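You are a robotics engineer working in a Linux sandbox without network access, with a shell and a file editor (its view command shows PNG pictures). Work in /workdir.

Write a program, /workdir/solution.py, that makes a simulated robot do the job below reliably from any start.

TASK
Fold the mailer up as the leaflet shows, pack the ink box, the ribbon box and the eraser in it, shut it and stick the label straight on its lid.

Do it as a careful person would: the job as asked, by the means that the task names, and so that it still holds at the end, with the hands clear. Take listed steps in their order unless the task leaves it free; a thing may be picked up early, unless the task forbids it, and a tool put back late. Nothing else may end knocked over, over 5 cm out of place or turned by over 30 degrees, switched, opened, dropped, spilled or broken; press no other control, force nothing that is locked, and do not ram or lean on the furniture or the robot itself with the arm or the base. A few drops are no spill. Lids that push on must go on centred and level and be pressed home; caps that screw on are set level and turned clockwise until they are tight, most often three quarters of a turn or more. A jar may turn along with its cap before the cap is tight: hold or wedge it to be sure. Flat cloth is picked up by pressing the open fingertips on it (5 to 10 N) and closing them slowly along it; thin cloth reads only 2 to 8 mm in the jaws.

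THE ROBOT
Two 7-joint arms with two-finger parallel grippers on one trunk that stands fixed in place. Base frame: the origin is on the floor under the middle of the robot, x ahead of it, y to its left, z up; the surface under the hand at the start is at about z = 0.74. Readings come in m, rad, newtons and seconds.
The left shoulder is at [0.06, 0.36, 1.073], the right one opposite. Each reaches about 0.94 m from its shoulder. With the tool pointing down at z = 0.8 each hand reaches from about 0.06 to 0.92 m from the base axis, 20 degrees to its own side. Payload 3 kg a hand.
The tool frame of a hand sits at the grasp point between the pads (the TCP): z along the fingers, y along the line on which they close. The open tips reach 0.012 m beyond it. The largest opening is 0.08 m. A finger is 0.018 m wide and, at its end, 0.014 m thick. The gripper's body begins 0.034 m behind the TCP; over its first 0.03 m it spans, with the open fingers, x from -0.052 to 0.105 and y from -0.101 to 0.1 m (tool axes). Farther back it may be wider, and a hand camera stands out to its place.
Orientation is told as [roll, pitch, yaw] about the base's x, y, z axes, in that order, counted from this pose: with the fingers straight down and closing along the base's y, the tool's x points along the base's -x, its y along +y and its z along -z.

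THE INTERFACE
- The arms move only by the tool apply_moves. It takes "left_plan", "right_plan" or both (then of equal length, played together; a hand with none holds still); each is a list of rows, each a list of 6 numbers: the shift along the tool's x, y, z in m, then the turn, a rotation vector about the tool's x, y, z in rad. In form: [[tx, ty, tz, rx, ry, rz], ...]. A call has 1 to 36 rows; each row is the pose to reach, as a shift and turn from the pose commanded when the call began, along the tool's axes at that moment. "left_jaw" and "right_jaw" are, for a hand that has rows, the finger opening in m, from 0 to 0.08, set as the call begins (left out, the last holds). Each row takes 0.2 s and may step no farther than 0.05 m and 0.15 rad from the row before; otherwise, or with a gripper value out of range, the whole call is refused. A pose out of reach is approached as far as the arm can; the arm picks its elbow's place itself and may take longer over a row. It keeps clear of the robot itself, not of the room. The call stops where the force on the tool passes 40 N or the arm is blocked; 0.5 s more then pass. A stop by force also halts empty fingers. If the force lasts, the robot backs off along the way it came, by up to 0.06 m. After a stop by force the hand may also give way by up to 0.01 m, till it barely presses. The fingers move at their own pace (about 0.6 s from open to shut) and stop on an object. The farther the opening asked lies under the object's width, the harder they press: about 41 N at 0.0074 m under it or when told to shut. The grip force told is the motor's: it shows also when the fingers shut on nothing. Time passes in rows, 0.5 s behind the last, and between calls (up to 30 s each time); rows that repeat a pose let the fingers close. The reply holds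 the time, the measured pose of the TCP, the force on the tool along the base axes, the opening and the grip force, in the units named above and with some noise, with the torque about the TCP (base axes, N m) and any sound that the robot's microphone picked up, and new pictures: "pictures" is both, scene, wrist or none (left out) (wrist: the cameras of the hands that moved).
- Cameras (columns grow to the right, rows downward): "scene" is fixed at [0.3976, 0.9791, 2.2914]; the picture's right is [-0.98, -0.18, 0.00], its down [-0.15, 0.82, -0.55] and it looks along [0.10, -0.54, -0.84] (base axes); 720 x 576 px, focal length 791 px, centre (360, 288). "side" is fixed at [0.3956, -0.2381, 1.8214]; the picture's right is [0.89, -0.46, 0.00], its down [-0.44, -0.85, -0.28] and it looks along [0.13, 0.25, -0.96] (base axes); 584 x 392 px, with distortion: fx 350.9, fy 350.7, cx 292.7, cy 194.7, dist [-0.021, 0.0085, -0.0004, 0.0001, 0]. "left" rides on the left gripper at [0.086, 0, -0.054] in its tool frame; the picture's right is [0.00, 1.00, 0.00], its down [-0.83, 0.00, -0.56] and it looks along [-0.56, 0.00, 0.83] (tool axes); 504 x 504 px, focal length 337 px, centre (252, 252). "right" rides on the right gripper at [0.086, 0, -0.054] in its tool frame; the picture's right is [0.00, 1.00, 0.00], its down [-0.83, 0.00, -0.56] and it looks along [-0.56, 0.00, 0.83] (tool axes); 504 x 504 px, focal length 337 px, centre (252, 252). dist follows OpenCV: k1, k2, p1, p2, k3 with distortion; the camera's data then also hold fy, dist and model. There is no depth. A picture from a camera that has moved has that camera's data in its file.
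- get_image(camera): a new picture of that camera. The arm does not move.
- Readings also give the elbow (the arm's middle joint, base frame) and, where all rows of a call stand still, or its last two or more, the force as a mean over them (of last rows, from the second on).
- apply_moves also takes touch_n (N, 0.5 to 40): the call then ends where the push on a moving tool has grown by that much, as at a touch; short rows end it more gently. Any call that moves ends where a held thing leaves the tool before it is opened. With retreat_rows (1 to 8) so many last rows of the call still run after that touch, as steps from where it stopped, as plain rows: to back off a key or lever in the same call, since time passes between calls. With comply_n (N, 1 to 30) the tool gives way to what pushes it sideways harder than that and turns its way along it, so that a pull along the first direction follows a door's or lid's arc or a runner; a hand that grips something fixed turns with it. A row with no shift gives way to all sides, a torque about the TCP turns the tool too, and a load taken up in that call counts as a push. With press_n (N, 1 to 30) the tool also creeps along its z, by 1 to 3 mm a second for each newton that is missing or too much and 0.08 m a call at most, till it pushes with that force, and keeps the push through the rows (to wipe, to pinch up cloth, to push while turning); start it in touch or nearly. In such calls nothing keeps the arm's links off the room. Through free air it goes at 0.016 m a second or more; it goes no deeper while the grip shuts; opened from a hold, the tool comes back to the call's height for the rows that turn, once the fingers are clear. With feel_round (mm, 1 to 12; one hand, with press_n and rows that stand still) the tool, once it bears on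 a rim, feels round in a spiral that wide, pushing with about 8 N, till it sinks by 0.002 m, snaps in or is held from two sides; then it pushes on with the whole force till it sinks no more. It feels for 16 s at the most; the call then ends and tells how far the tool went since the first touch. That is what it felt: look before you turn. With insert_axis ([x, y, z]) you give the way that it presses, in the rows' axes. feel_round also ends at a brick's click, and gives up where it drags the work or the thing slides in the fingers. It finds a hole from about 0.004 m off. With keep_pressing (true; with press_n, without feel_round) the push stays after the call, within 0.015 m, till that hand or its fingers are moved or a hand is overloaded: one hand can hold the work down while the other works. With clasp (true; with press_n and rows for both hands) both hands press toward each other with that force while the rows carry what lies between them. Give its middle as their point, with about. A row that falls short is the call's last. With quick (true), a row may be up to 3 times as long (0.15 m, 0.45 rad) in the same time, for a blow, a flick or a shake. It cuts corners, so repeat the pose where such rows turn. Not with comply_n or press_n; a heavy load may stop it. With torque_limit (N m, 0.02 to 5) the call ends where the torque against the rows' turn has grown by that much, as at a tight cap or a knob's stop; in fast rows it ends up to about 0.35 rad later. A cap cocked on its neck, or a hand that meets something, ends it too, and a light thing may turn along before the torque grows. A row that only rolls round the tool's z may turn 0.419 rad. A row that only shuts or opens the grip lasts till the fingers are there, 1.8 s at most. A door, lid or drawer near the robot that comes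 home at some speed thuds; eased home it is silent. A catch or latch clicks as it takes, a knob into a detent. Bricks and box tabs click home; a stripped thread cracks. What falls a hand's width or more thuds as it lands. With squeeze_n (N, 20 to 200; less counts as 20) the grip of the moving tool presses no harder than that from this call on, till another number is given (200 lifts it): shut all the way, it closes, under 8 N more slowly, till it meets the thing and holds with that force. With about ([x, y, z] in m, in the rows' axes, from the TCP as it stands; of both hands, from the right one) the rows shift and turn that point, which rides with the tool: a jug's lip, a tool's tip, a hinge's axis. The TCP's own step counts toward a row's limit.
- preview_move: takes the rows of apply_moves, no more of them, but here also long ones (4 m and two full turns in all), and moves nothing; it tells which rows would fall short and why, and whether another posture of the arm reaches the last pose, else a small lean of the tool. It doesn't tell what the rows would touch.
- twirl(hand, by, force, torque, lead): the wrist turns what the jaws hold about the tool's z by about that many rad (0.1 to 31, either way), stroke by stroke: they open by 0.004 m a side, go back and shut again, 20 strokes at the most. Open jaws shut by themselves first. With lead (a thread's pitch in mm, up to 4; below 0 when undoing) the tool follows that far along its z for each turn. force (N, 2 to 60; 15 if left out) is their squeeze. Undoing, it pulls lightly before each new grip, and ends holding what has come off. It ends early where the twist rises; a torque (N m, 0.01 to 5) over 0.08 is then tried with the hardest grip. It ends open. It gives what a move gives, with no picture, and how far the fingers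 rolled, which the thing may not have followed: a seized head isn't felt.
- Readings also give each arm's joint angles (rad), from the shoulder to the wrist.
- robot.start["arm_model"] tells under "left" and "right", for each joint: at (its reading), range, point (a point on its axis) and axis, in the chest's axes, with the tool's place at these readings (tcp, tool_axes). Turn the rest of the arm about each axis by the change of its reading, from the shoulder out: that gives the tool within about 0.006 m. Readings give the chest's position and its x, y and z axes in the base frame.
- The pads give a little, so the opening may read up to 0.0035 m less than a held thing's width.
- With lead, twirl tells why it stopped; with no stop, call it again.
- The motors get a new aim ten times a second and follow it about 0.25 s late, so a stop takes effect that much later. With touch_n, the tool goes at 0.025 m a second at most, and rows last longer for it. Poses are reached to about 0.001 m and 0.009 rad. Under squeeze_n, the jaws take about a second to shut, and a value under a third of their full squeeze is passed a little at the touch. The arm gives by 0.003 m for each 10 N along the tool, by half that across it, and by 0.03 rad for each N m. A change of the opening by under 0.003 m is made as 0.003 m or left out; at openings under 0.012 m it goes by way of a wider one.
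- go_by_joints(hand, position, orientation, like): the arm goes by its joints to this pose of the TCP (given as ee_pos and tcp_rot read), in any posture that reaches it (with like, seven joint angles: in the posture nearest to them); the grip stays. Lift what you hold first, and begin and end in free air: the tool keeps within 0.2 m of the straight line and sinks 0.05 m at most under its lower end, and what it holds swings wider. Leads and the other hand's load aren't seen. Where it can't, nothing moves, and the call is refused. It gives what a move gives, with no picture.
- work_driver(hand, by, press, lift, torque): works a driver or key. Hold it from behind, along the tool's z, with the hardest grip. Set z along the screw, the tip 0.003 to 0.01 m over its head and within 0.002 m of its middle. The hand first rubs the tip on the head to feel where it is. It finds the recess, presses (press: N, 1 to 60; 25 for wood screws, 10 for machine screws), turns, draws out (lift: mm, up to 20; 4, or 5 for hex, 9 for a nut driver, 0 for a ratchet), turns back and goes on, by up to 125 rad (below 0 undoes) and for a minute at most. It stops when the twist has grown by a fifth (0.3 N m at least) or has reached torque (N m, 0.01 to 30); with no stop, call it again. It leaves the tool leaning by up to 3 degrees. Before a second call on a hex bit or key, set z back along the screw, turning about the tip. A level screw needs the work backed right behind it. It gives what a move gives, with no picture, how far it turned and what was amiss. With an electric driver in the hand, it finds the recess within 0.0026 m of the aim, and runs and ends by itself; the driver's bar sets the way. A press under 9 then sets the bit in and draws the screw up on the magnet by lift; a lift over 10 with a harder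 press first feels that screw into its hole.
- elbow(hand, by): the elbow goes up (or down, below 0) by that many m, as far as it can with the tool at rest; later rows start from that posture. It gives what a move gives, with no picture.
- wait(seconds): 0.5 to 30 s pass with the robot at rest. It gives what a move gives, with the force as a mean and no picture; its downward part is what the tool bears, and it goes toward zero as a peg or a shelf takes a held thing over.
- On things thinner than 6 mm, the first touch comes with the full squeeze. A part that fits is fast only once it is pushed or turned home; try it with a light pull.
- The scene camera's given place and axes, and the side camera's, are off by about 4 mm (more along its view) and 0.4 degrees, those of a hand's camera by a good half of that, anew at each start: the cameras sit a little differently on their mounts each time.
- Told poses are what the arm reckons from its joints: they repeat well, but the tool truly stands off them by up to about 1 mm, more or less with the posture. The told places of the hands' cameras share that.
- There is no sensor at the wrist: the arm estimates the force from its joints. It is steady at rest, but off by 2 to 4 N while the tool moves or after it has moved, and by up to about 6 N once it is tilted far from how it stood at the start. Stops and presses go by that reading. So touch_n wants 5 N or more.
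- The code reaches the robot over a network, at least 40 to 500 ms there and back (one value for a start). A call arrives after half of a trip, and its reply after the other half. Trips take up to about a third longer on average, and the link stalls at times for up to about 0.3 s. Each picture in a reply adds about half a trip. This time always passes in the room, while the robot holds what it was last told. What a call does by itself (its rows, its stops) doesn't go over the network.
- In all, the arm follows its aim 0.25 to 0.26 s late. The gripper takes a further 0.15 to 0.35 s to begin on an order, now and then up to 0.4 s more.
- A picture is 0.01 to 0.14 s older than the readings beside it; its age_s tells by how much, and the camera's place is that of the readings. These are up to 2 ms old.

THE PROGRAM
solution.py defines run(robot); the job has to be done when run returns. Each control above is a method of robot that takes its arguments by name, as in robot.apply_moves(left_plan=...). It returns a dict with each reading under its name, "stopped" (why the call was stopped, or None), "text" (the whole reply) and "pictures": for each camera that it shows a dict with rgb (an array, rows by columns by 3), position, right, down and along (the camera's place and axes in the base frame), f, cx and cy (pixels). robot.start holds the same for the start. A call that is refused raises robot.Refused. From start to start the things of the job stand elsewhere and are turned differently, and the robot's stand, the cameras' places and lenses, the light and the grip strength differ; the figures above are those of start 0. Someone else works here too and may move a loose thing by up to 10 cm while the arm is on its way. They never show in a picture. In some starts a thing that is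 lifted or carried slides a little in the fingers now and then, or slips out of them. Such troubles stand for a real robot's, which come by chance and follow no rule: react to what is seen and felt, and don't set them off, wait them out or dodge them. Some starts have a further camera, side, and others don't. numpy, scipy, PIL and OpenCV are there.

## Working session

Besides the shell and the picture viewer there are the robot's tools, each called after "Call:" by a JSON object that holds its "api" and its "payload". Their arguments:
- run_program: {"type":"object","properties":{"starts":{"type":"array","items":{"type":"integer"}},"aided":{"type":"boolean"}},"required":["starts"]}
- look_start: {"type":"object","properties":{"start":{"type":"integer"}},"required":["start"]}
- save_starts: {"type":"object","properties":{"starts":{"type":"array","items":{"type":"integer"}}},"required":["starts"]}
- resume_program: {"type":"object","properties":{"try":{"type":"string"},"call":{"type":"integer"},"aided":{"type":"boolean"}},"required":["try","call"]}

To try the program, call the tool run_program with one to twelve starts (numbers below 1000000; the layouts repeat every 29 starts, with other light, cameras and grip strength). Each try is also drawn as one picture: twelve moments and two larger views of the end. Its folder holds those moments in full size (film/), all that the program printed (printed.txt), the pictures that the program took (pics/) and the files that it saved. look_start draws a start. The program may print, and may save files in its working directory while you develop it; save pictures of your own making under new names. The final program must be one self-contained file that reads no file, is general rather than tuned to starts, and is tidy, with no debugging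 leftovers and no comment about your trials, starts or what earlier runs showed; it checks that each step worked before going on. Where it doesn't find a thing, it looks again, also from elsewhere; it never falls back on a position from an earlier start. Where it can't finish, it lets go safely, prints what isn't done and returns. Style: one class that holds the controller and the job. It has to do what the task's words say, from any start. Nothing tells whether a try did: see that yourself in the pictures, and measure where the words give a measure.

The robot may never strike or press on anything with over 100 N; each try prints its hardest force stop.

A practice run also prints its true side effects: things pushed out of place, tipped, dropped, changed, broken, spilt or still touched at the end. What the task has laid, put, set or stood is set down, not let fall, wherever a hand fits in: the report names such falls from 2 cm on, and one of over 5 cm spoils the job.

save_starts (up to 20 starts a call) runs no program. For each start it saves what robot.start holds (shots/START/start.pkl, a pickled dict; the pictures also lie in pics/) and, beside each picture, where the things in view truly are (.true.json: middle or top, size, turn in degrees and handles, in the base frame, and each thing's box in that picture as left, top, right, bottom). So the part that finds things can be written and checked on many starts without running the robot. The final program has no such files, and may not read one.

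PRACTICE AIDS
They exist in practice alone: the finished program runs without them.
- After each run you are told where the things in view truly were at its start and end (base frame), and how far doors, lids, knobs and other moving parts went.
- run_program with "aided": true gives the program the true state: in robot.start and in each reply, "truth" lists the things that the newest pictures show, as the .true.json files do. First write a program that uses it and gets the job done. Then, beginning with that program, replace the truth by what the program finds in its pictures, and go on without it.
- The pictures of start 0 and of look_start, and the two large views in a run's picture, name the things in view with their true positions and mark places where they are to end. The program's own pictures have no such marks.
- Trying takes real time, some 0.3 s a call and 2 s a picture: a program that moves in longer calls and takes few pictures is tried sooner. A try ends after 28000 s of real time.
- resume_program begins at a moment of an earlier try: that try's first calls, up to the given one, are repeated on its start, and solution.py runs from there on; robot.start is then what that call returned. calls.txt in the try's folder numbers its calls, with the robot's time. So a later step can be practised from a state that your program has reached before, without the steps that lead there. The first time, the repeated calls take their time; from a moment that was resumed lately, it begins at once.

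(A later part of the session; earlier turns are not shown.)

```bash
cd /workdir; cat src/e_fold.py
```

```text
    # ---------------------------------------------------------------- working on the mailer
    # The steps are written for the right hand as the main one; they are mirrored when the left hand leads.

    def lead(self, name):
        self.main, self.other = name, PARTNER[name]

    def placed(self, local):
        """The world pose for one given in the mailer's frame."""
        sign = SIGN[self.main]
        return self.base @ np.diag([sign, 1, 1, 1]) @ local @ np.diag([1, sign, 1, 1])

    def local(self, target):
        sign = SIGN[self.main]
        return np.diag([sign, 1, 1, 1]) @ np.linalg.inv(self.base) @ target @ np.diag([1, sign, 1, 1])

    def tip(self, name):
        return self.local(self.measured(name))[:3, 3]

    def force(self, name):
        force = self.reading.get(name + '_mean force', self.reading[name + '_wrist_force'])
        return self.base[:3, :3].T @ force * (SIGN[self.main], 1, 1)

    def go(self, name, *path, **options):
        """Moves one hand through poses in the mailer's frame."""
        return self.move({name: [self.placed(target) for target in path]}, **options)

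    def approach(self, name, target, height=110, jaw=None):
        self.travel(name, self.placed(target), height, jaw)

    def nudge(self, name, shift, **options):
        return self.go(name, pose(shift) @ self.local(self.aim[name]), **options)

    def lift(self, name, height):
        """Eases off what the hand presses on and goes up."""
        above = self.roomy(name, raised(self.measured(name), height))
        try:
            self.move({name: [raised(self.measured(name), 3)]}, step=4, rest=0)
        except RuntimeError as trouble:
            print('lifting on after:', trouble)
        self.settle({name: above})

    def feel(self, name, direction, force, first, stiffness, limit):
        """Creeps in a direction until the hand pushes with `force`. Returns the force that the hand then feels."""
        before, gone, step = self.force(name), 0, first
        while gone <= limit:
            self.nudge(name, step * np.array(direction), step=1.5, rest=3)
            gone += step
            felt = self.force(name) - before
            push = -felt @ direction
            if push > 0.8 * force:
                return felt
            step = (force - push) / stiffness if push > 2 else np.clip(force / stiffness, 2, 4)
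        raise RuntimeError('nothing was felt where the card should be')

    def hold_down(self, name, force):
        """Presses the card below the fingertips onto the table and stays."""
        x, y, z = self.feel(name, (0, 0, -1), force, first=8, stiffness=2, limit=25)
        self.nudge(name, (x / 5, y / 5, (z - force) / 2 - np.hypot(x, y) / 4), step=3, rest=2)

    def hold_flap(self, name, lean=3):
        """Holds the blank down by the flat side flap on the hand's own side."""
        sign = 1 if name == self.main else -1
        self.approach(name, pose([178 * sign, 0, 10], hand(90 - 90 * sign, lean)), jaw=70)
        self.hold_down(name, 21)

    def bite(self, name, at, direction, reach, force):
        """Sets the back of a finger, posed by at(distance from the hinge, height), against the edge of a flat panel.
        Returns the height just over the table and the distance that keeps up the push."""
        self.go(name, *[at(reach - 14, height) for height in (16, 10, 7, 5.5, 4.6, 3.9, 3.2, 2.6, 2, 1.4)], rest=2)
        floor = self.tip(name)[2] - CARD + 0.9
        self.go(name, at(reach - 10, 7), at(reach + 7, 7), at(reach + 7, floor + 2), at(reach + 6, floor + 0.8),
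                at(reach + 4, floor + 0.3), step=6, rest=2)
        floor += np.clip(floor + 0.3 - self.tip(name)[2], -0.8, 0.8)
        self.go(name, at(reach + 3, floor), rest=2)
        self.feel(name, direction, force, first=3, stiffness=3, limit=12)
        return floor, reach - (self.local(self.aim[name]) - at(reach, floor))[:3, 3] @ direction

    def watch(self):
        """Views of the mailer from both sides."""
        for name in self.in_turn(self.base[1, 3]):
            self.travel(name, self.base @ self.viewpoint((40 * SIGN[name], 40, 30), hand(90 - 90 * SIGN[name]), 340),
                        height=190, jaw=80)
        return self.look()

    def inspect(self, expected, loose=(), rivals=None):
        """Looks at the mailer and measures its place and its `expected` and `loose` hinges. The expected hinges may
        also be folded less, down to flat, or else stand as in one of the `rivals`. Returns the worst shortfall."""
        hinges = [*loose, *expected]
        rivals = rivals or [{hinge: guess} for hinge, angle in expected.items() for guess in np.linspace(0, angle, 8)]
        for attempt in range(3):
            self.angle.update(expected)
            views = self.watch()
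            if attempt:
                self.base = climb(lambda place: self.overlap(views, place, {}), self.base, (20, 8, 3))
            self.fit(views, hinges, windows=(16, 16, 10, 10))
            for rival in rivals:
                doubt = 0.3 * sum(abs(angle - expected[hinge]) for hinge, angle in rival.items())
                if self.overlap(views, self.base, rival) - doubt > self.overlap(views, self.base, {}):
                    self.angle.update(rival)
            agreement = self.fit(views, hinges, windows=(10, 10, 6, 6, 4, 4, 4))
            self.mark('inspect %.2f ' % agreement + ' '.join('%s=%.0f' % (ab(h), self.angle[h]) for h in hinges) + ' |')
            if agreement > 0.6 - 0.1 * attempt:
                return max([angle - self.angle[hinge] for hinge, angle in expected.items()], default=0)
        raise RuntimeError('the mailer does not look as it should')

    def calibrate(self):
        """Finds how the cameras sit on the hands, from views of the flat blank from several sides."""
        views = []
        for name in HANDS:
            self.lead(name)
            self.withdraw(self.other)
            for target, turn in (((0, 40, 0), hand(-165)), ((250, 40, 0), hand(-90, -20))):
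                self.approach(name, self.viewpoint(target, turn, 330), jaw=80)
                views += self.look([name])
        views += self.watch()
        return self.fit(views, calibrate=True, windows=(12, 12, 8, 8, 6, 6, 4, 4, 4, 4)) > 0.5

    def fold_front(self):
        """Lifts the front wall by its edge and creases it well beyond upright."""
        self.lead('right')

        def edge(distance, height):
            return pose([55, -51.5 - distance, height], hand(0), (0, -16, 0))

        def face(distance, height, lean=0):
            return pose([55, -51.5 - distance, height], hand(-90, lean), (-9, 0, 0))

        self.approach('right', pose([150, -140, 90], hand(0)), jaw=4)
        self.approach('left', pose([-20, 60, 100], hand(90, 25)), jaw=80)
        self.go('left', pose([-20, 21, 13], hand(90, 25)))
        self.hold_down('left', 21)
        floor = 0.8
        if self.angle['front'] < 9:
            self.go('right', edge(63, 30))
            floor, radius = self.bite('right', edge, (0, 1, 0), 56, 8)
            self.go('right', *[edge(*polar(radius, angle) + (0, floor)) for angle in range(4, 37, 4)], rest=0)
            self.go('right', *[edge(distance, floor + radius * sin(36)) for distance in (56, 70)], step=4)
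        self.go('right', face(75, 30), face(62, floor + 2))
        self.go('right', *[face(54 * cos(angle), floor + max(2, 54 * sin(angle) - 9), np.interp(angle, [25, 65], [0, 15]))
                           for angle in range(10, 66, 5)], step=6)
        arc = [face(*polar(np.interp(angle, [70, 100, 140], [46, 38, 28]), angle, 1.5) + (0, 1.5), 20)
               for angle in range(72, 140, 6)]
        self.go('right', *arc, step=10, rest=2)
        self.go('right', *arc[::-2], face(60, 90, 10))
        self.lift('left', 100)

    def holder(self):
        """The hand that holds while the walls are creased, so that the other one has room near the robot."""
        return 'left' if self.base[1, 3] > 100 else 'right'

    def raise_back(self):
        """Lifts the lid by the tuck flap's edge until lid and back wall stay off the table."""
        self.lead(self.holder())

        def edge(distance, height):
            return pose([-25, 51.5 + distance, height], hand(-90), (9, 0, 0))

        def about_lid(angle, radius):
            return edge(*polar(radius, angle) + (56.8, floor))

        def beneath(angle, radius, drop):
            return edge(radius * cos(angle), max(3, radius * sin(angle) - drop))

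        self.approach(self.other, pose([-100, 240, 130], hand(-90)), jaw=0)
        self.go(self.other, edge(213, 60))
        self.approach(self.main, pose([22, -15, 100], hand(-90)), jaw=80)
        self.go(self.main, pose([22, -15, 14], hand(-90)))
        self.hold_down(self.main, 20)
        if self.angle['lid'] + self.angle['back'] < 5:
            floor, radius = self.bite(self.other, edge, (0, -1, 0), 206.5, 6)
            radius -= 56.8
            self.go(self.other, *[about_lid(angle, radius - angle / 40) for angle in (1, 2, 3, *range(4, 37, 2))], rest=0)
            self.go(self.other, *[about_lid(angle, radius + (36 - angle) / 3) for angle in range(34, 5, -3)], edge(215, 12), step=20)
        self.go(self.other, edge(213, 6), edge(211, 3), edge(206, 3), step=3)
        self.go(self.other, *[beneath(angle, np.interp(angle, [15, 30, 55], [205, 206.5, 208]), 17.5)
                          for angle in (5, 6, 8, 10, 12, 14, 16, 18, 21, 24, 27, 30, 35, 40, 45, 50, 55)])
        self.go(self.other, *[beneath(angle, 210, 22) for angle in range(55, 24, -5)], edge(215, 60))
        self.lift(self.main, 90)

    def fold_back(self):
        """Swings the lid over the base, which creases the back wall."""
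        self.raise_back()

        def finger(distance, height, azimuth=-45):
            return pose([-40, 51.5 + distance, height], hand(azimuth), (9, 14, 0))

        self.hold_flap(self.main, 12)
        self.go(self.other, finger(215, 50, -90), finger(212, 25, -90))
        self.go(self.other, *[finger(*polar(207, angle) - (0, 32), np.interp(angle, [35, 70], [-90, -45]))
                          for angle in range(18, 81, 5)])
        arc = [finger(*polar(174, angle, 1.5) + (0, 1.5)) for angle in (85, 92, 100, 110, 120, 130, 138, 145, 152, 157)]
        self.go(self.other, *arc, step=15, rest=2)
        self.go(self.other, *arc[::-2], finger(*polar(174, 70)), finger(*polar(174, 60)), finger(120, 230))
        self.lift(self.main, 90)
        self.angle['lid'] = 18

    def crease_front(self):
        """Presses the front wall almost flat on the base, so that it will stand upright by itself."""
        self.lead(self.holder())

        def face(angle):
            distance, height = polar(46, angle, 1.5)
            return pose([-30, -51.5 - distance, 1.5 + height], hand(-90, 5), (-9, 0, 0))

        above = pose([-30, -105, 100], hand(-90, 5))
        self.approach(self.other, above, height=190, jaw=0)
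        self.hold_flap(self.main)
        self.go(self.other, above, *map(face, range(45, 141, 5)), step=10, rest=2)
        for angle in (148, 154, 158, 161, 164, 167):
            self.go(self.other, face(angle), step=2, rest=2)
            if self.tip(self.other)[2] < 24.3 or np.linalg.norm(self.force(self.other)) > 30:
                break
        self.go(self.other, *map(face, range(150, 59, -10)), above)
        self.lift(self.main, 90)
        self.angle.update({'left front ear': -20, 'right front ear': -20})

    def fold_ears(self, side):
        """Creases both ears of one side inward while the other hand holds the opposite side flap down."""
        self.lead(side)
        sweep = (0, 15, 30, 45, 60, 75, 90, 105, 120, 135, 145)

        def back_ear(angle):
            turn = (rot('x', np.interp(angle, [0, 90], [0, 5])) @ rot('y', np.interp(angle, [15, 60, 90], [30, 10, 0]))
                    @ hand(-min(angle, 90)))
            x, y = polar(np.interp(angle, [0, 90, 145], [24, 27, 28]), angle, 1.5)
            start = max(78, 60 + 40 * cos(self.angle['back']))
            return pose([90 + x, np.interp(angle, [0, 30, 90, 135], [start, 62, 60, 61]) - y,
                         np.interp(angle, [0, 45, 90, 120], [28, 30, 25, 21])], turn, (-9, -25, 0))

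        def front_ear(angle):
            azimuth = np.interp(angle, [30, 90], [-135, -90])
            x, y = polar(np.interp(angle, [0, 90, 145], [30, 32, 36]), angle, 1.5 + 9 * abs(sin(angle - azimuth)))
            return pose([90 + x, y - 54, 20], hand(azimuth), (0, -35, 0))

        self.approach(self.main, pose([200, 90, 200], hand(-20, 10)), height=190, jaw=50)
        self.hold_flap(self.other)
        self.go(self.main, *[pose(shift) @ back_ear(0) for shift in ((70, 0, 60), (40, 0, 8), (15, 0, 2), (0, 0, 0))])
        self.go(self.main, *map(back_ear, sweep), step=8, rest=2)
        self.go(self.main, back_ear(120), pose([10, -10, 10]) @ back_ear(105), pose([90, -5, 90], hand(-90, 8)), step=15)
        self.go(self.main, *[pose(shift) @ front_ear(-15) for shift in ((0, -14, 70), (0, -14, 15), (0, -14, 0))], jaw=70)
        self.go(self.main, *map(front_ear, (-15, *sweep)), step=8, rest=2)
        self.go(self.main, front_ear(120), pose([10, 0, 10]) @ front_ear(90), pose([15, 0, 70]) @ front_ear(90), step=15)
        self.lift(self.other, 90)

    def pinch_front(self, name, target, press):
        """Comes down astride the front wall, pinches it upright and presses it onto the table."""
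        if self.go(name, raised(target, 38), step=15, rest=0) or self.go(name, target, step=5, touch_n=8):
            raise RuntimeError('the mailer is not where it was seen')
        self.go(name, pose([0, -51.5 - target[1, 3], 0]) @ target, jaw=0, step=3, rest=5)
        if not 0.8 < 1000 * self.reading[name + '_opening'] < 4.5:
            raise RuntimeError('the front wall was not caught')
        self.nudge(name, (0, 0, -press), step=2, rest=2)

    def hold_front(self):
        """The other hand pinches the front wall upright and presses it down."""
        turn = hand(180, 8)
        middle = -51.5 - 25 * cos(self.angle['front'])
        self.approach(self.main, pose([215, -22, 110], hand(-90)), height=190, jaw=4)
        self.approach(self.other, pose([-66, middle, 110], turn), height=190, jaw=70)
        self.pinch_front(self.other, pose([-66, middle, 24], turn), 6)

    def fold_inner(self):
        """Lifts the inner wall by its edge and folds it back onto the outer wall."""
        def edge(distance, height, y=-22):
            return pose([153.7 + distance, y, height], hand(-90), (0, 16, 0))

        self.go(self.main, edge(64, 80), edge(64, 30), jaw=4)
        floor, radius = self.bite(self.main, edge, (-1, 0, 0), 56.3, 8)
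        self.go(self.main, *[edge(*polar(radius, angle) + (0, floor)) for angle in range(3, 52, 3)],
                *[edge(*polar(radius + (51 - angle) / 4, angle) + (0, floor)) for angle in range(48, 11, -4)],
                edge(66, 10), edge(62, 3))
        self.go(self.main, *[edge(54 * cos(angle), max(3, floor + 54 * sin(angle) - 9)) for angle in range(10, 71, 5)], step=6)
        self.go(self.main, *[edge(*polar(np.interp(angle, [70, 120], [42, 48]), angle, 3) + (-1.5, 5),
                                  np.interp(angle, [80, 130], [-22, 0])) for angle in range(76, 173, 6)], rest=2)
        self.go(self.main, *[pose([x, 0, z], hand(-90)) for x, z in ((135, 32), (158, 52), (180, 62), (182, 80))])

    @staticmethod
    def astride(x, z, roll, at=(0, 0, 0), lean=-12):
        """A pose with the jaws across the side wall, rolled outward."""
        return pose([x, -15, z], rot('y', roll) @ hand(-90, lean), at)

    def lift_outer(self):
        """Raises the outer wall by the inner one, far enough for it to stay off the table."""
        def pinched(angle):
            roll = np.interp(angle, [10, 70], [0, 14])
            return self.astride(*polar(63.8, angle) + polar(20.5, 90 + roll) + (93.3, 1.5), -roll)

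        self.go(self.main, *[self.astride(160, z, 0) for z in (80, 79, 78, 60, 35, 25, 22)], jaw=40)
        self.go(self.main, self.astride(157, 22, 0), jaw=0, rest=4)
        self.go(self.main, *map(pinched, range(4, 77, 4)))
        self.go(self.main, self.astride(113, 83, -14, (0, -10, 0)), jaw=20, rest=3)
        self.go(self.main, self.astride(140, 84, 0, (0, -25, 0)), jaw=80, step=8)

    def push_outer(self):
        """Pushes the outer wall upright with one finger, brings the other one down behind the inner wall, and ends with
        the palm over the ridge."""
        def pad(x, z, roll, gap=80, lean=-12):
            return self.astride(x, z, roll, (0, -gap / 2, 0), lean)

        upright = polar(49, 88) + (93.3, 1.5)
        self.go(self.main, pad(160, 70, 20), pad(160, 40, 35), pad(150, 23, 35), jaw=80, step=12)
        self.go(self.main, *[pad(*polar(49, angle) + (93.3, 1.5), 35) for angle in range(28, 90, 4)])
        for gap in (70, 63, 56, 50):
            self.go(self.main, pad(*upright, 36, gap), jaw=gap, step=1.5, rest=2)
        self.go(self.main, pad(95, 44, 30, 46, -6), pad(95, 30, 26, 46, -6), pad(94, 21, 24, 46, -6), jaw=46, step=5, rest=3)

    def palm(self, *path, **options):
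        """Moves the main hand's palm over the ridge; each step is (x, z, roll)."""
        self.go(self.main, *[self.astride(*step, (0, 0, -47), -6) for step in path], step=1.5, turn=2, **options)

    def steady_back(self):
        """The main hand keeps the mailer down while the other one leaves the front wall and pushes the back wall upright."""
        self.palm((92, 66, 24), (91, 62, 23), rest=2)
        self.go(self.other, pose([-66, -51.5, 24], hand(180, 8)), jaw=30, rest=4)
        self.go(self.other, pose([-66, -55, 75], hand(180, 8)), pose([-120, -55, 90], hand(180, 8)))
        self.go(self.other, pose([-230, 0, 130], hand(170, 8)), pose([-230, 140, 130], hand(120, 15)),
                pose([-85, 160, 85], hand(90, 35)), pose([-85, 115, 46], hand(90, 35)), jaw=80, rest=0)
        self.go(self.other, pose([-85, 62, 46], hand(90, 35)), step=6, rest=2)

    def latch(self, x):
        """With the ridge flipped over at x, draws the inner wall in and presses its tab into the base's slot."""
        for dx, z, gap in ((-4, 61, 24), (-1, 64, 16), (0, 66, 12), (0, 66, 8)):
            self.palm((x + dx, z, 0), jaw=gap, rest=3)
        if not self.holds(self.main, 9):
            raise RuntimeError('the side wall did not fold over the ears')
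        for z in (60, 57, 55, 53, 51, 49.5):
            self.palm((x, z, 0), rest=3)
            if 'click' in self.reading['text']:
                self.mark('click')
                break
        self.palm((x, 58, 0), jaw=30, rest=4)
        self.palm((x, 54, 0), rest=2)

    def tip_lid_back(self):
        """The other hand bends the lid backward, out of the wrists' way."""
        def finger(angle):
            y, z = polar(125, 90 - angle, -16)
            return pose([-60, 53 + y, 58 + z], hand(180))

        self.go(self.other, pose([-85, 115, 46], hand(90, 35)), pose([-85, 160, 85], hand(90, 35)),
                pose([-220, 140, 190], hand(130, 15)), pose([-200, -15, 190], hand(180)), pose([-60, -15, 190], hand(180)), jaw=0)
        self.go(self.other, *map(finger, range(-10, 71, 10)))
        self.go(self.other, *map(finger, range(60, -1, -20)), pose([-160, 0, 190], hand(180)))

    def fold_side(self, side):
        """Rolls a side flap over the ears and latches it, from as far as it has come."""
        self.lead(side)
        self.hold_front()
        if self.angle[f'{side} outer'] < 20:
            if self.angle[f'{side} ridge'] + self.angle[f'{side} inner'] < 60:
                self.fold_inner()
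            self.lift_outer()
        self.push_outer()
        if side == 'right':
            self.steady_back()
            self.palm((85, 61.5, 21), (79, 60, 10), (72, 57, 0), (67, 54, 0), (68, 54, 0), rest=2)
            self.latch(72)
            self.base = self.base @ pose([self.tip(side)[0] - 90, 0, 0])
            self.tip_lid_back()
            self.angle.update({'front': 91.5, 'back': 90, 'lid': -28})
        else:
            self.palm((92, 66, 24), (91, 61, 22), (87, 60, 10), (84, 57, 0), (82, 54, 0), rest=2)
            self.latch(90)
            self.let_go(self.other, 40)
        self.lift(side, 80)

    def side_latched(self, side):
        walls = [f'{side} {part}' for part in ('outer', 'ridge', 'inner')]
        latched = dict(zip(walls, (90, 88, 92)))
        sprung = [(0, 0, 0), (0, 0, 25), (0, 0, 80), (35, 0, 76), (50, 0, 76), (55, 25, 76), (55, 50, 76)]
        if self.inspect(latched, ['lid', 'tuck'], [dict(zip(walls, angles)) for angles in sprung]) > 20:
            self.fit(self.look(), ['front', 'back', 'lid'] * (side == 'right'))
            return False
        self.angle.update({**latched, 'front': 91.5, 'back': 90, f'{side} front ear': 90, f'{side} back ear': 90})
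        return True
```

```bash
cd /workdir; cat src/f_finish.py src/g_job.py
```

```text
    # ---------------------------------------------------------------- packing and shutting

    def carry(self, name, way_in):
        """Takes a held item, low over the table where that is free, to the hand's side of the mailer and along the way in."""
        here, sign = self.aim[name], SIGN[name]
        x, y, z = apply(np.linalg.inv(self.base), here[:3, 3])
        beside = self.base @ pose([250 * sign, 0, z], hand(-90))
        path = [here, pose(apply(self.base, (sign * max(sign * x, 250), y, z)), here[:3, :3]), pose(beside[:3, 3], here[:3, :3])]
        way = np.linspace([step[:3, 3] for step in path[:-1]], [step[:3, 3] for step in path[1:]], 12)
        path.append(pose(beside[:3, 3], hand(-sign * (self.twist(name, here) + self.twist(name, beside)) / 2)))
        height = 26 if self.lookup(self.room, way[2:]).min() > 60 else 85
        self.glide(name, [raised(step, height) for step in (*path, beside)], step=30, rest=0)
        self.go(name, *way_in, step=40, rest=2)

    def locate(self, item):
        """Looks into the tray for the item; where it isn't there, looks for it all over the table."""
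        name = self.packer(item)
        self.withdraw(PARTNER[name])
        self.travel(name, self.base @ self.viewpoint((0, 10, 0), hand(-90, -20), 310), height=210, jaw=80)
        views = self.look([name])
        self.fit(views, ['lid'])
        for shift in (0, 90, -90, None):
            found = self.find_item(views, item)
            if found is not None:
                self.items[item] = found
                self.mark('%s at %s %.0f' % (item, (np.linalg.inv(self.base) @ found)[:2, 3].round(), heading(np.linalg.inv(self.base) @ found)))
                return
            if shift is not None:
                views = self.overview(shift)
        raise RuntimeError(f'the {item} was not found')

    def in_tray(self, item):
        return (abs(self.local(self.items[item])[:2, 3]) < (85, 50)).all()

    def seated(self, item):
        """Whether the item lies in its place, clear of where the wings and the tuck flap will go."""
        place = self.local(self.items[item])
        return abs(wrap(heading(place) - 90, 180)) < 15 and (abs(place[:2, 3] - SLOTS[item][:2]) < (12, 11)).all()

    def regrip(self, name, item):
        """Takes an item in the tray by its upper edges. One that lies against a side wall is first pried off it: the jaws
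        open with one finger on its top while the other one pushes the wall away."""
        for _ in range(3):
            x, y = self.local(self.items[item])[:2, 3]
            if abs(x) < 41 or item == 'eraser':
                break
            side = np.sign(x)
            self.approach(name, pose([side * min(abs(x), 54), np.clip(y, -15, 20), 34], hand(-90, 0, -6 * side)), height=210, jaw=0)
            self.feel(name, (0, 0, -1), 5, first=8, stiffness=2.5, limit=22)
            self.nudge(name, (-18 * side, 0, 2), jaw=42, step=3, rest=4)
            self.lift(name, 60)
            self.locate(item)
        place = self.local(self.items[item])
        turn = hand(np.clip(wrap(heading(place) + 90, 180), -12, 12) - 90, 0, -np.clip(place[0, 3] / 4, -12, 12))
        target = pose([place[0, 3], np.clip(place[1, 3], -15, 20), 15], turn)
        self.approach(name, target @ pose([0, 0, -70]), height=210, jaw=ITEMS[item][1] + 9)
        self.go(name, target @ pose([0, 0, -28]), step=15, rest=0)
        self.go(name, target, step=4, touch_n=7)
        self.move({name: [self.aim[name]]}, jaw=0, rest=5)
        return np.linalg.inv(place) @ target if self.holds(name, ITEMS[item][1]) else None

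    def packer(self, item):
        return 'left' if self.items[item][1, 3] > self.base[1, 3] else 'right'

    def pack(self, item):
        """Lays the item on the tray's floor: the boxes at its ends, the eraser between them."""
        self.lead('right')
        name, inside = self.packer(item), self.in_tray(item)
        x, y, roll, height = SLOTS[item]
        self.withdraw(PARTNER[name])
        grip = self.regrip(name, item) if inside else self.pick(name, item)
        if grip is None:
            raise RuntimeError(f'the {item} was not caught')

        def over(across, rise):
            return pose([across, y, height + rise], hand(-90, 0, roll), (np.linalg.inv(grip)[0, 3], 0, 0))

        side, clear = SIGN[name], 80 - height + abs(roll) / 4
        if inside:
            self.go(name, raised(self.local(self.aim[name]), 22), over(0.7 * x, 28), step=8)
        else:
            self.carry(name, [over(190 * side, 28), over(150 * side, clear), over(0.7 * x, clear), over(0.7 * x, clear - 1),
                              over(0.7 * x, 30)])
        if not self.holds(name, ITEMS[item][1]):
            raise RuntimeError(f'the {item} has slipped out')
        self.go(name, over(0.8 * x, 12), over(x, 4), over(x, 0), step=4, touch_n=7)
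        self.let_go(name, 8)

    @staticmethod
    def on_lid(x, inside, along, turn, at=(0, 0, 0)):
        """A pose by the upright lid: `inside` in front of it and `along` above its hinge."""
        return pose([x, 52 - inside, 58.3 + along], turn, at)

    def pinch_wing(self, side, behind):
        """Sweeps a wing forward from `behind` the upright lid and pinches it flat against the lid."""
        self.lead(side)

        def back(x, inside):
            return self.on_lid(x, inside, 52, hand(25, 60), (-9, 36, 0))

        def astride(x, inside, azimuth, along):
            return self.on_lid(x, inside, along, hand(azimuth, 60), (-9, 0, 0))

        self.approach(side, pose([200, 80, 230], hand(0, 30)), height=230, jaw=44)
        self.go(side, raised(back(122, -behind), 100), back(116, -behind))
        self.go(side, back(116, -3), step=15, rest=0)
        self.go(side, *[back(*polar(np.interp(angle, [0, 30], [35, 38]), angle, 1.5) + (82, 0)) for angle in range(10, 81, 10)],
                step=10, rest=0)
        self.go(side, self.on_lid(74, 23, 54, hand(25, 60), (-9, 22, 0)), step=5)
        self.go(side, astride(66, 11, 12, 60), jaw=26, step=5, rest=2)
        self.go(side, astride(58, 11, 0, 68), step=5)
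        self.go(side, astride(58, 1, 0, 68), jaw=0, rest=4)
        if not 3.2 < 1000 * self.reading[side + '_opening'] < 9:
            raise RuntimeError(f'the {side} wing was not caught')

    def release_wing(self, side):
        self.lead(side)
        self.nudge(side, (0, 0, 3), jaw=30, rest=4)
        self.go(side, *[self.on_lid(x, 1, along, hand(0, 60), (-9, 0, 0)) for x, along in ((70, 68), (125, 100), (150, 140))], step=15)

    def fold_tuck(self):
        """Sweeps the tuck flap forward, only a little past square: its spring is what will keep the lid shut."""
        def finger(angle):
            return self.on_lid(5, *polar(40, angle, 1.5)[::-1] + (0, 99.7), hand(0), (0, 34, 0))

        def beside(x):
            return self.on_lid(x, -15, 139, hand(0), (0, 34, 0))

        self.go('right', pose([170, -40, 200], hand(0)), pose([170, 110, 200], hand(0)), beside(75), beside(5), jaw=40)
        self.go('right', *map(finger, range(0, 91, 5)), rest=0)
        self.go('right', self.on_lid(5, 12, 92, hand(0)), self.on_lid(5, 12, 88, hand(0)), step=3, rest=2)
        self.go('right', self.on_lid(5, 18, 125, hand(0)), self.on_lid(5, 18, 165, hand(0)))

    def hold_rim(self):
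        """The right hand presses the tray down by its side wall, clear of the lid's way."""
        self.lead('right')
        self.approach('right', pose([90, -5, 68], hand(0, 40), (-4, 0, 0)), height=220, jaw=56)
        self.hold_down('right', 19)

    def fold_lid_flaps(self):
        """Creases both wings and the tuck flap. The right hand holds the tray until the left one holds the lid; while
        there is room for its palm in front of the lid, that is the lid's stop."""
        def over_front(y, z):
            return pose([66, y, z], hand(0, 8))

        self.lead('right')
        self.withdraw('left')
        if max(self.angle['tuck'], self.angle['right wing']) < 15:
            self.approach('right', over_front(-51.5, 110), height=200, jaw=50)
            self.pinch_front('right', over_front(-51.5, 28), 4)
            leave = [over_front(-51.5, 28), over_front(-62, 80)]
        else:
            self.hold_rim()
            leave = [pose([0, 0, rise]) @ self.local(self.measured('right')) for rise in (1, 20)]
        self.pinch_wing('left', 65)
        self.lead('right')
        self.go('right', leave[0], jaw=30, rest=4)
        self.go('right', leave[1], pose([130, -70, 110], hand(0, 8)))
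        self.nudge('left', (0, 0, -3), step=1)
        self.fold_tuck()
        self.pinch_wing('right', 15)
        self.release_wing('right')
        self.release_wing('left')
        self.angle['lid'] = -8

    def shut(self):
        """The left jaws straddle lid and tuck flap: the rear finger brings the lid forward, the front one bends the flap
        in behind the front wall and, once it is seen to stay there, the rear one presses the lid home."""
        gap, hinge = 70, np.array([50, 58.3])

        def on_top(lid, along, roll):
            return pose([0, *hinge + polar(along, 90 + lid, 1.5)], rot('x', roll) @ hand(180, 8), (0, gap / 2, 0))

        def on_flap(lid, tuck, clear):
            roll = lid + np.degrees(np.arcsin((29 * sin(tuck) - 1.5 * cos(tuck) + 1.5 + clear) / gap)) - 90
            point = hinge + polar(99.7, 90 + lid) + polar(29, 90 + lid + tuck, 1.5)
            return pose([0, *point], rot('x', roll) @ hand(180, 8), (0, -gap / 2, 0))

        first = [on_top(lid, np.interp(lid, [0, 52], [87, 82]), np.interp(lid, [25, 52], [-25, -17]))
                 for lid in np.linspace(min(self.angle['lid'], 45) - 7, 52, 10)]
        self.hold_rim()
        self.approach('left', raised(first[0], 60), height=220, jaw=gap)
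        self.go('left', *first, step=12)
        self.go('left', *[on_flap(*step) for step in ((52, 57, 0), (53, 70, 1), (55, 85, 1), (56, 100, 1), (56, 112, 0), (58, 117, 0))],
                step=3)
        for step in ((62, 117, -1), (67, 112, -1), (72, 106, -1), (72, 88, 1)):
            self.go('left', on_flap(*step), step=2, rest=2)
        self.go('left', on_top(50, 40, 0), on_top(45, 60, -3), step=6)
        self.angle.update({'left wing': 95, 'right wing': 95})
        views = self.look()
        inside = {'lid': 72, 'tuck': 103}
        states = [inside] + [{'lid': lid, 'tuck': tuck} for lid in (35, 45, 55, 65) for tuck in (45, 60)]
        self.mark('tuck %s' % [int(self.overlap(views, self.base, state)) for state in states])
        if max(states, key=lambda state: self.overlap(views, self.base, state)) is not inside:
            raise RuntimeError('the tuck flap did not stay behind the front wall')
        self.go('left', on_top(62, 72, -3), *[on_top(lid, 72, -3) for lid in (70, 80, 88, 95)], step=2.5, rest=2)
        self.ajar = self.tip('left')[2] > 64
        self.lift('right', 60)
        self.lift('left', 60)
        self.angle.update({'left wing': 90, 'right wing': 90, 'tuck': 90})

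    # ---------------------------------------------------------------- the job

    def ensure(self, step, check, tries=4):
        """Does a step, and does it again until the check finds that it has worked."""
        for _ in range(tries):
            self.attempt(step)
            if self.persist(check):
                return
        raise RuntimeError('the step did not work')

    def attempt(self, action):
        """Does something that may fail."""
        try:
            action()
        except RuntimeError as trouble:
            self.recover(trouble)

    def persist(self, action):
        """What the action returns, after a second go if there was trouble."""
        try:
            return action()
        except RuntimeError as trouble:
            self.recover(trouble)
        return action()

    def prepare(self):
        self.make_room()
        if not (self.persist(self.calibrate) or self.calibrate()):
            raise RuntimeError('the blank does not look as it should')

    def raise_walls(self):
        flaps = ['lid', 'tuck']
        self.ensure(self.fold_front, lambda: self.inspect({'front': 68}) < 20)
        self.ensure(self.fold_back, lambda: self.inspect({'back': 60}, ['front', *flaps]) < 15)
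        self.ensure(self.crease_front, lambda: self.inspect({'front': 86}, ['back', *flaps, 'left front ear', 'right front ear']) < 7)

    def turn_ears_in(self):
        for side in HANDS:
            ears = {f'{side} front ear': 75, f'{side} back ear': 75}
            self.ensure(lambda: self.fold_ears(side), lambda: self.inspect(ears, ['front', 'back', 'lid', 'tuck']) < 14)

    def roll_sides(self):
        for side in ('right', 'left'):
            self.ensure(lambda: self.fold_side(side), lambda: self.side_latched(side))

    def pack_items(self):
        for item in ITEMS:
            for _ in range(5):
                self.attempt(lambda: self.pack(item))
                self.persist(lambda: self.locate(item))
                if self.seated(item):
                    break
            if not self.in_tray(item):
                raise RuntimeError(f'the {item} could not be packed')
        self.persist(lambda: self.inspect({}, ['lid', 'tuck']))

    def shut_lid(self):
        self.ensure(self.fold_lid_flaps, lambda: self.inspect({'left wing': 95, 'right wing': 95, 'tuck': 54}, ['lid']) < 12)
        self.ensure(self.shut, lambda: self.inspect({'lid': 90}) < 10)
        if self.ajar:
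            raise RuntimeError('something keeps the lid from going home')

    def stick_label(self):
        self.ensure(self.peel_label, self.label_held)
        self.attempt(self.lay_label)
        self.ensure(self.rub_label, self.labelled, tries=2)

    def work(self):
        """Does the whole job, or as much of it as can be done."""
        steps = [self.prepare, self.raise_walls, self.turn_ears_in, self.roll_sides, self.pack_items, self.shut_lid,
                 self.stick_label]
        try:
            while steps:
                steps[0]()
                steps.pop(0)
            for name in HANDS:
                self.withdraw(name)
        except (RuntimeError, self.robot.Refused) as trouble:
            self.recover(trouble)
        print('not done: ' + ', '.join(step.__name__.replace('_', ' ') for step in steps) if steps else 'done')


def run(robot):
    MailerJob(robot).work()
```

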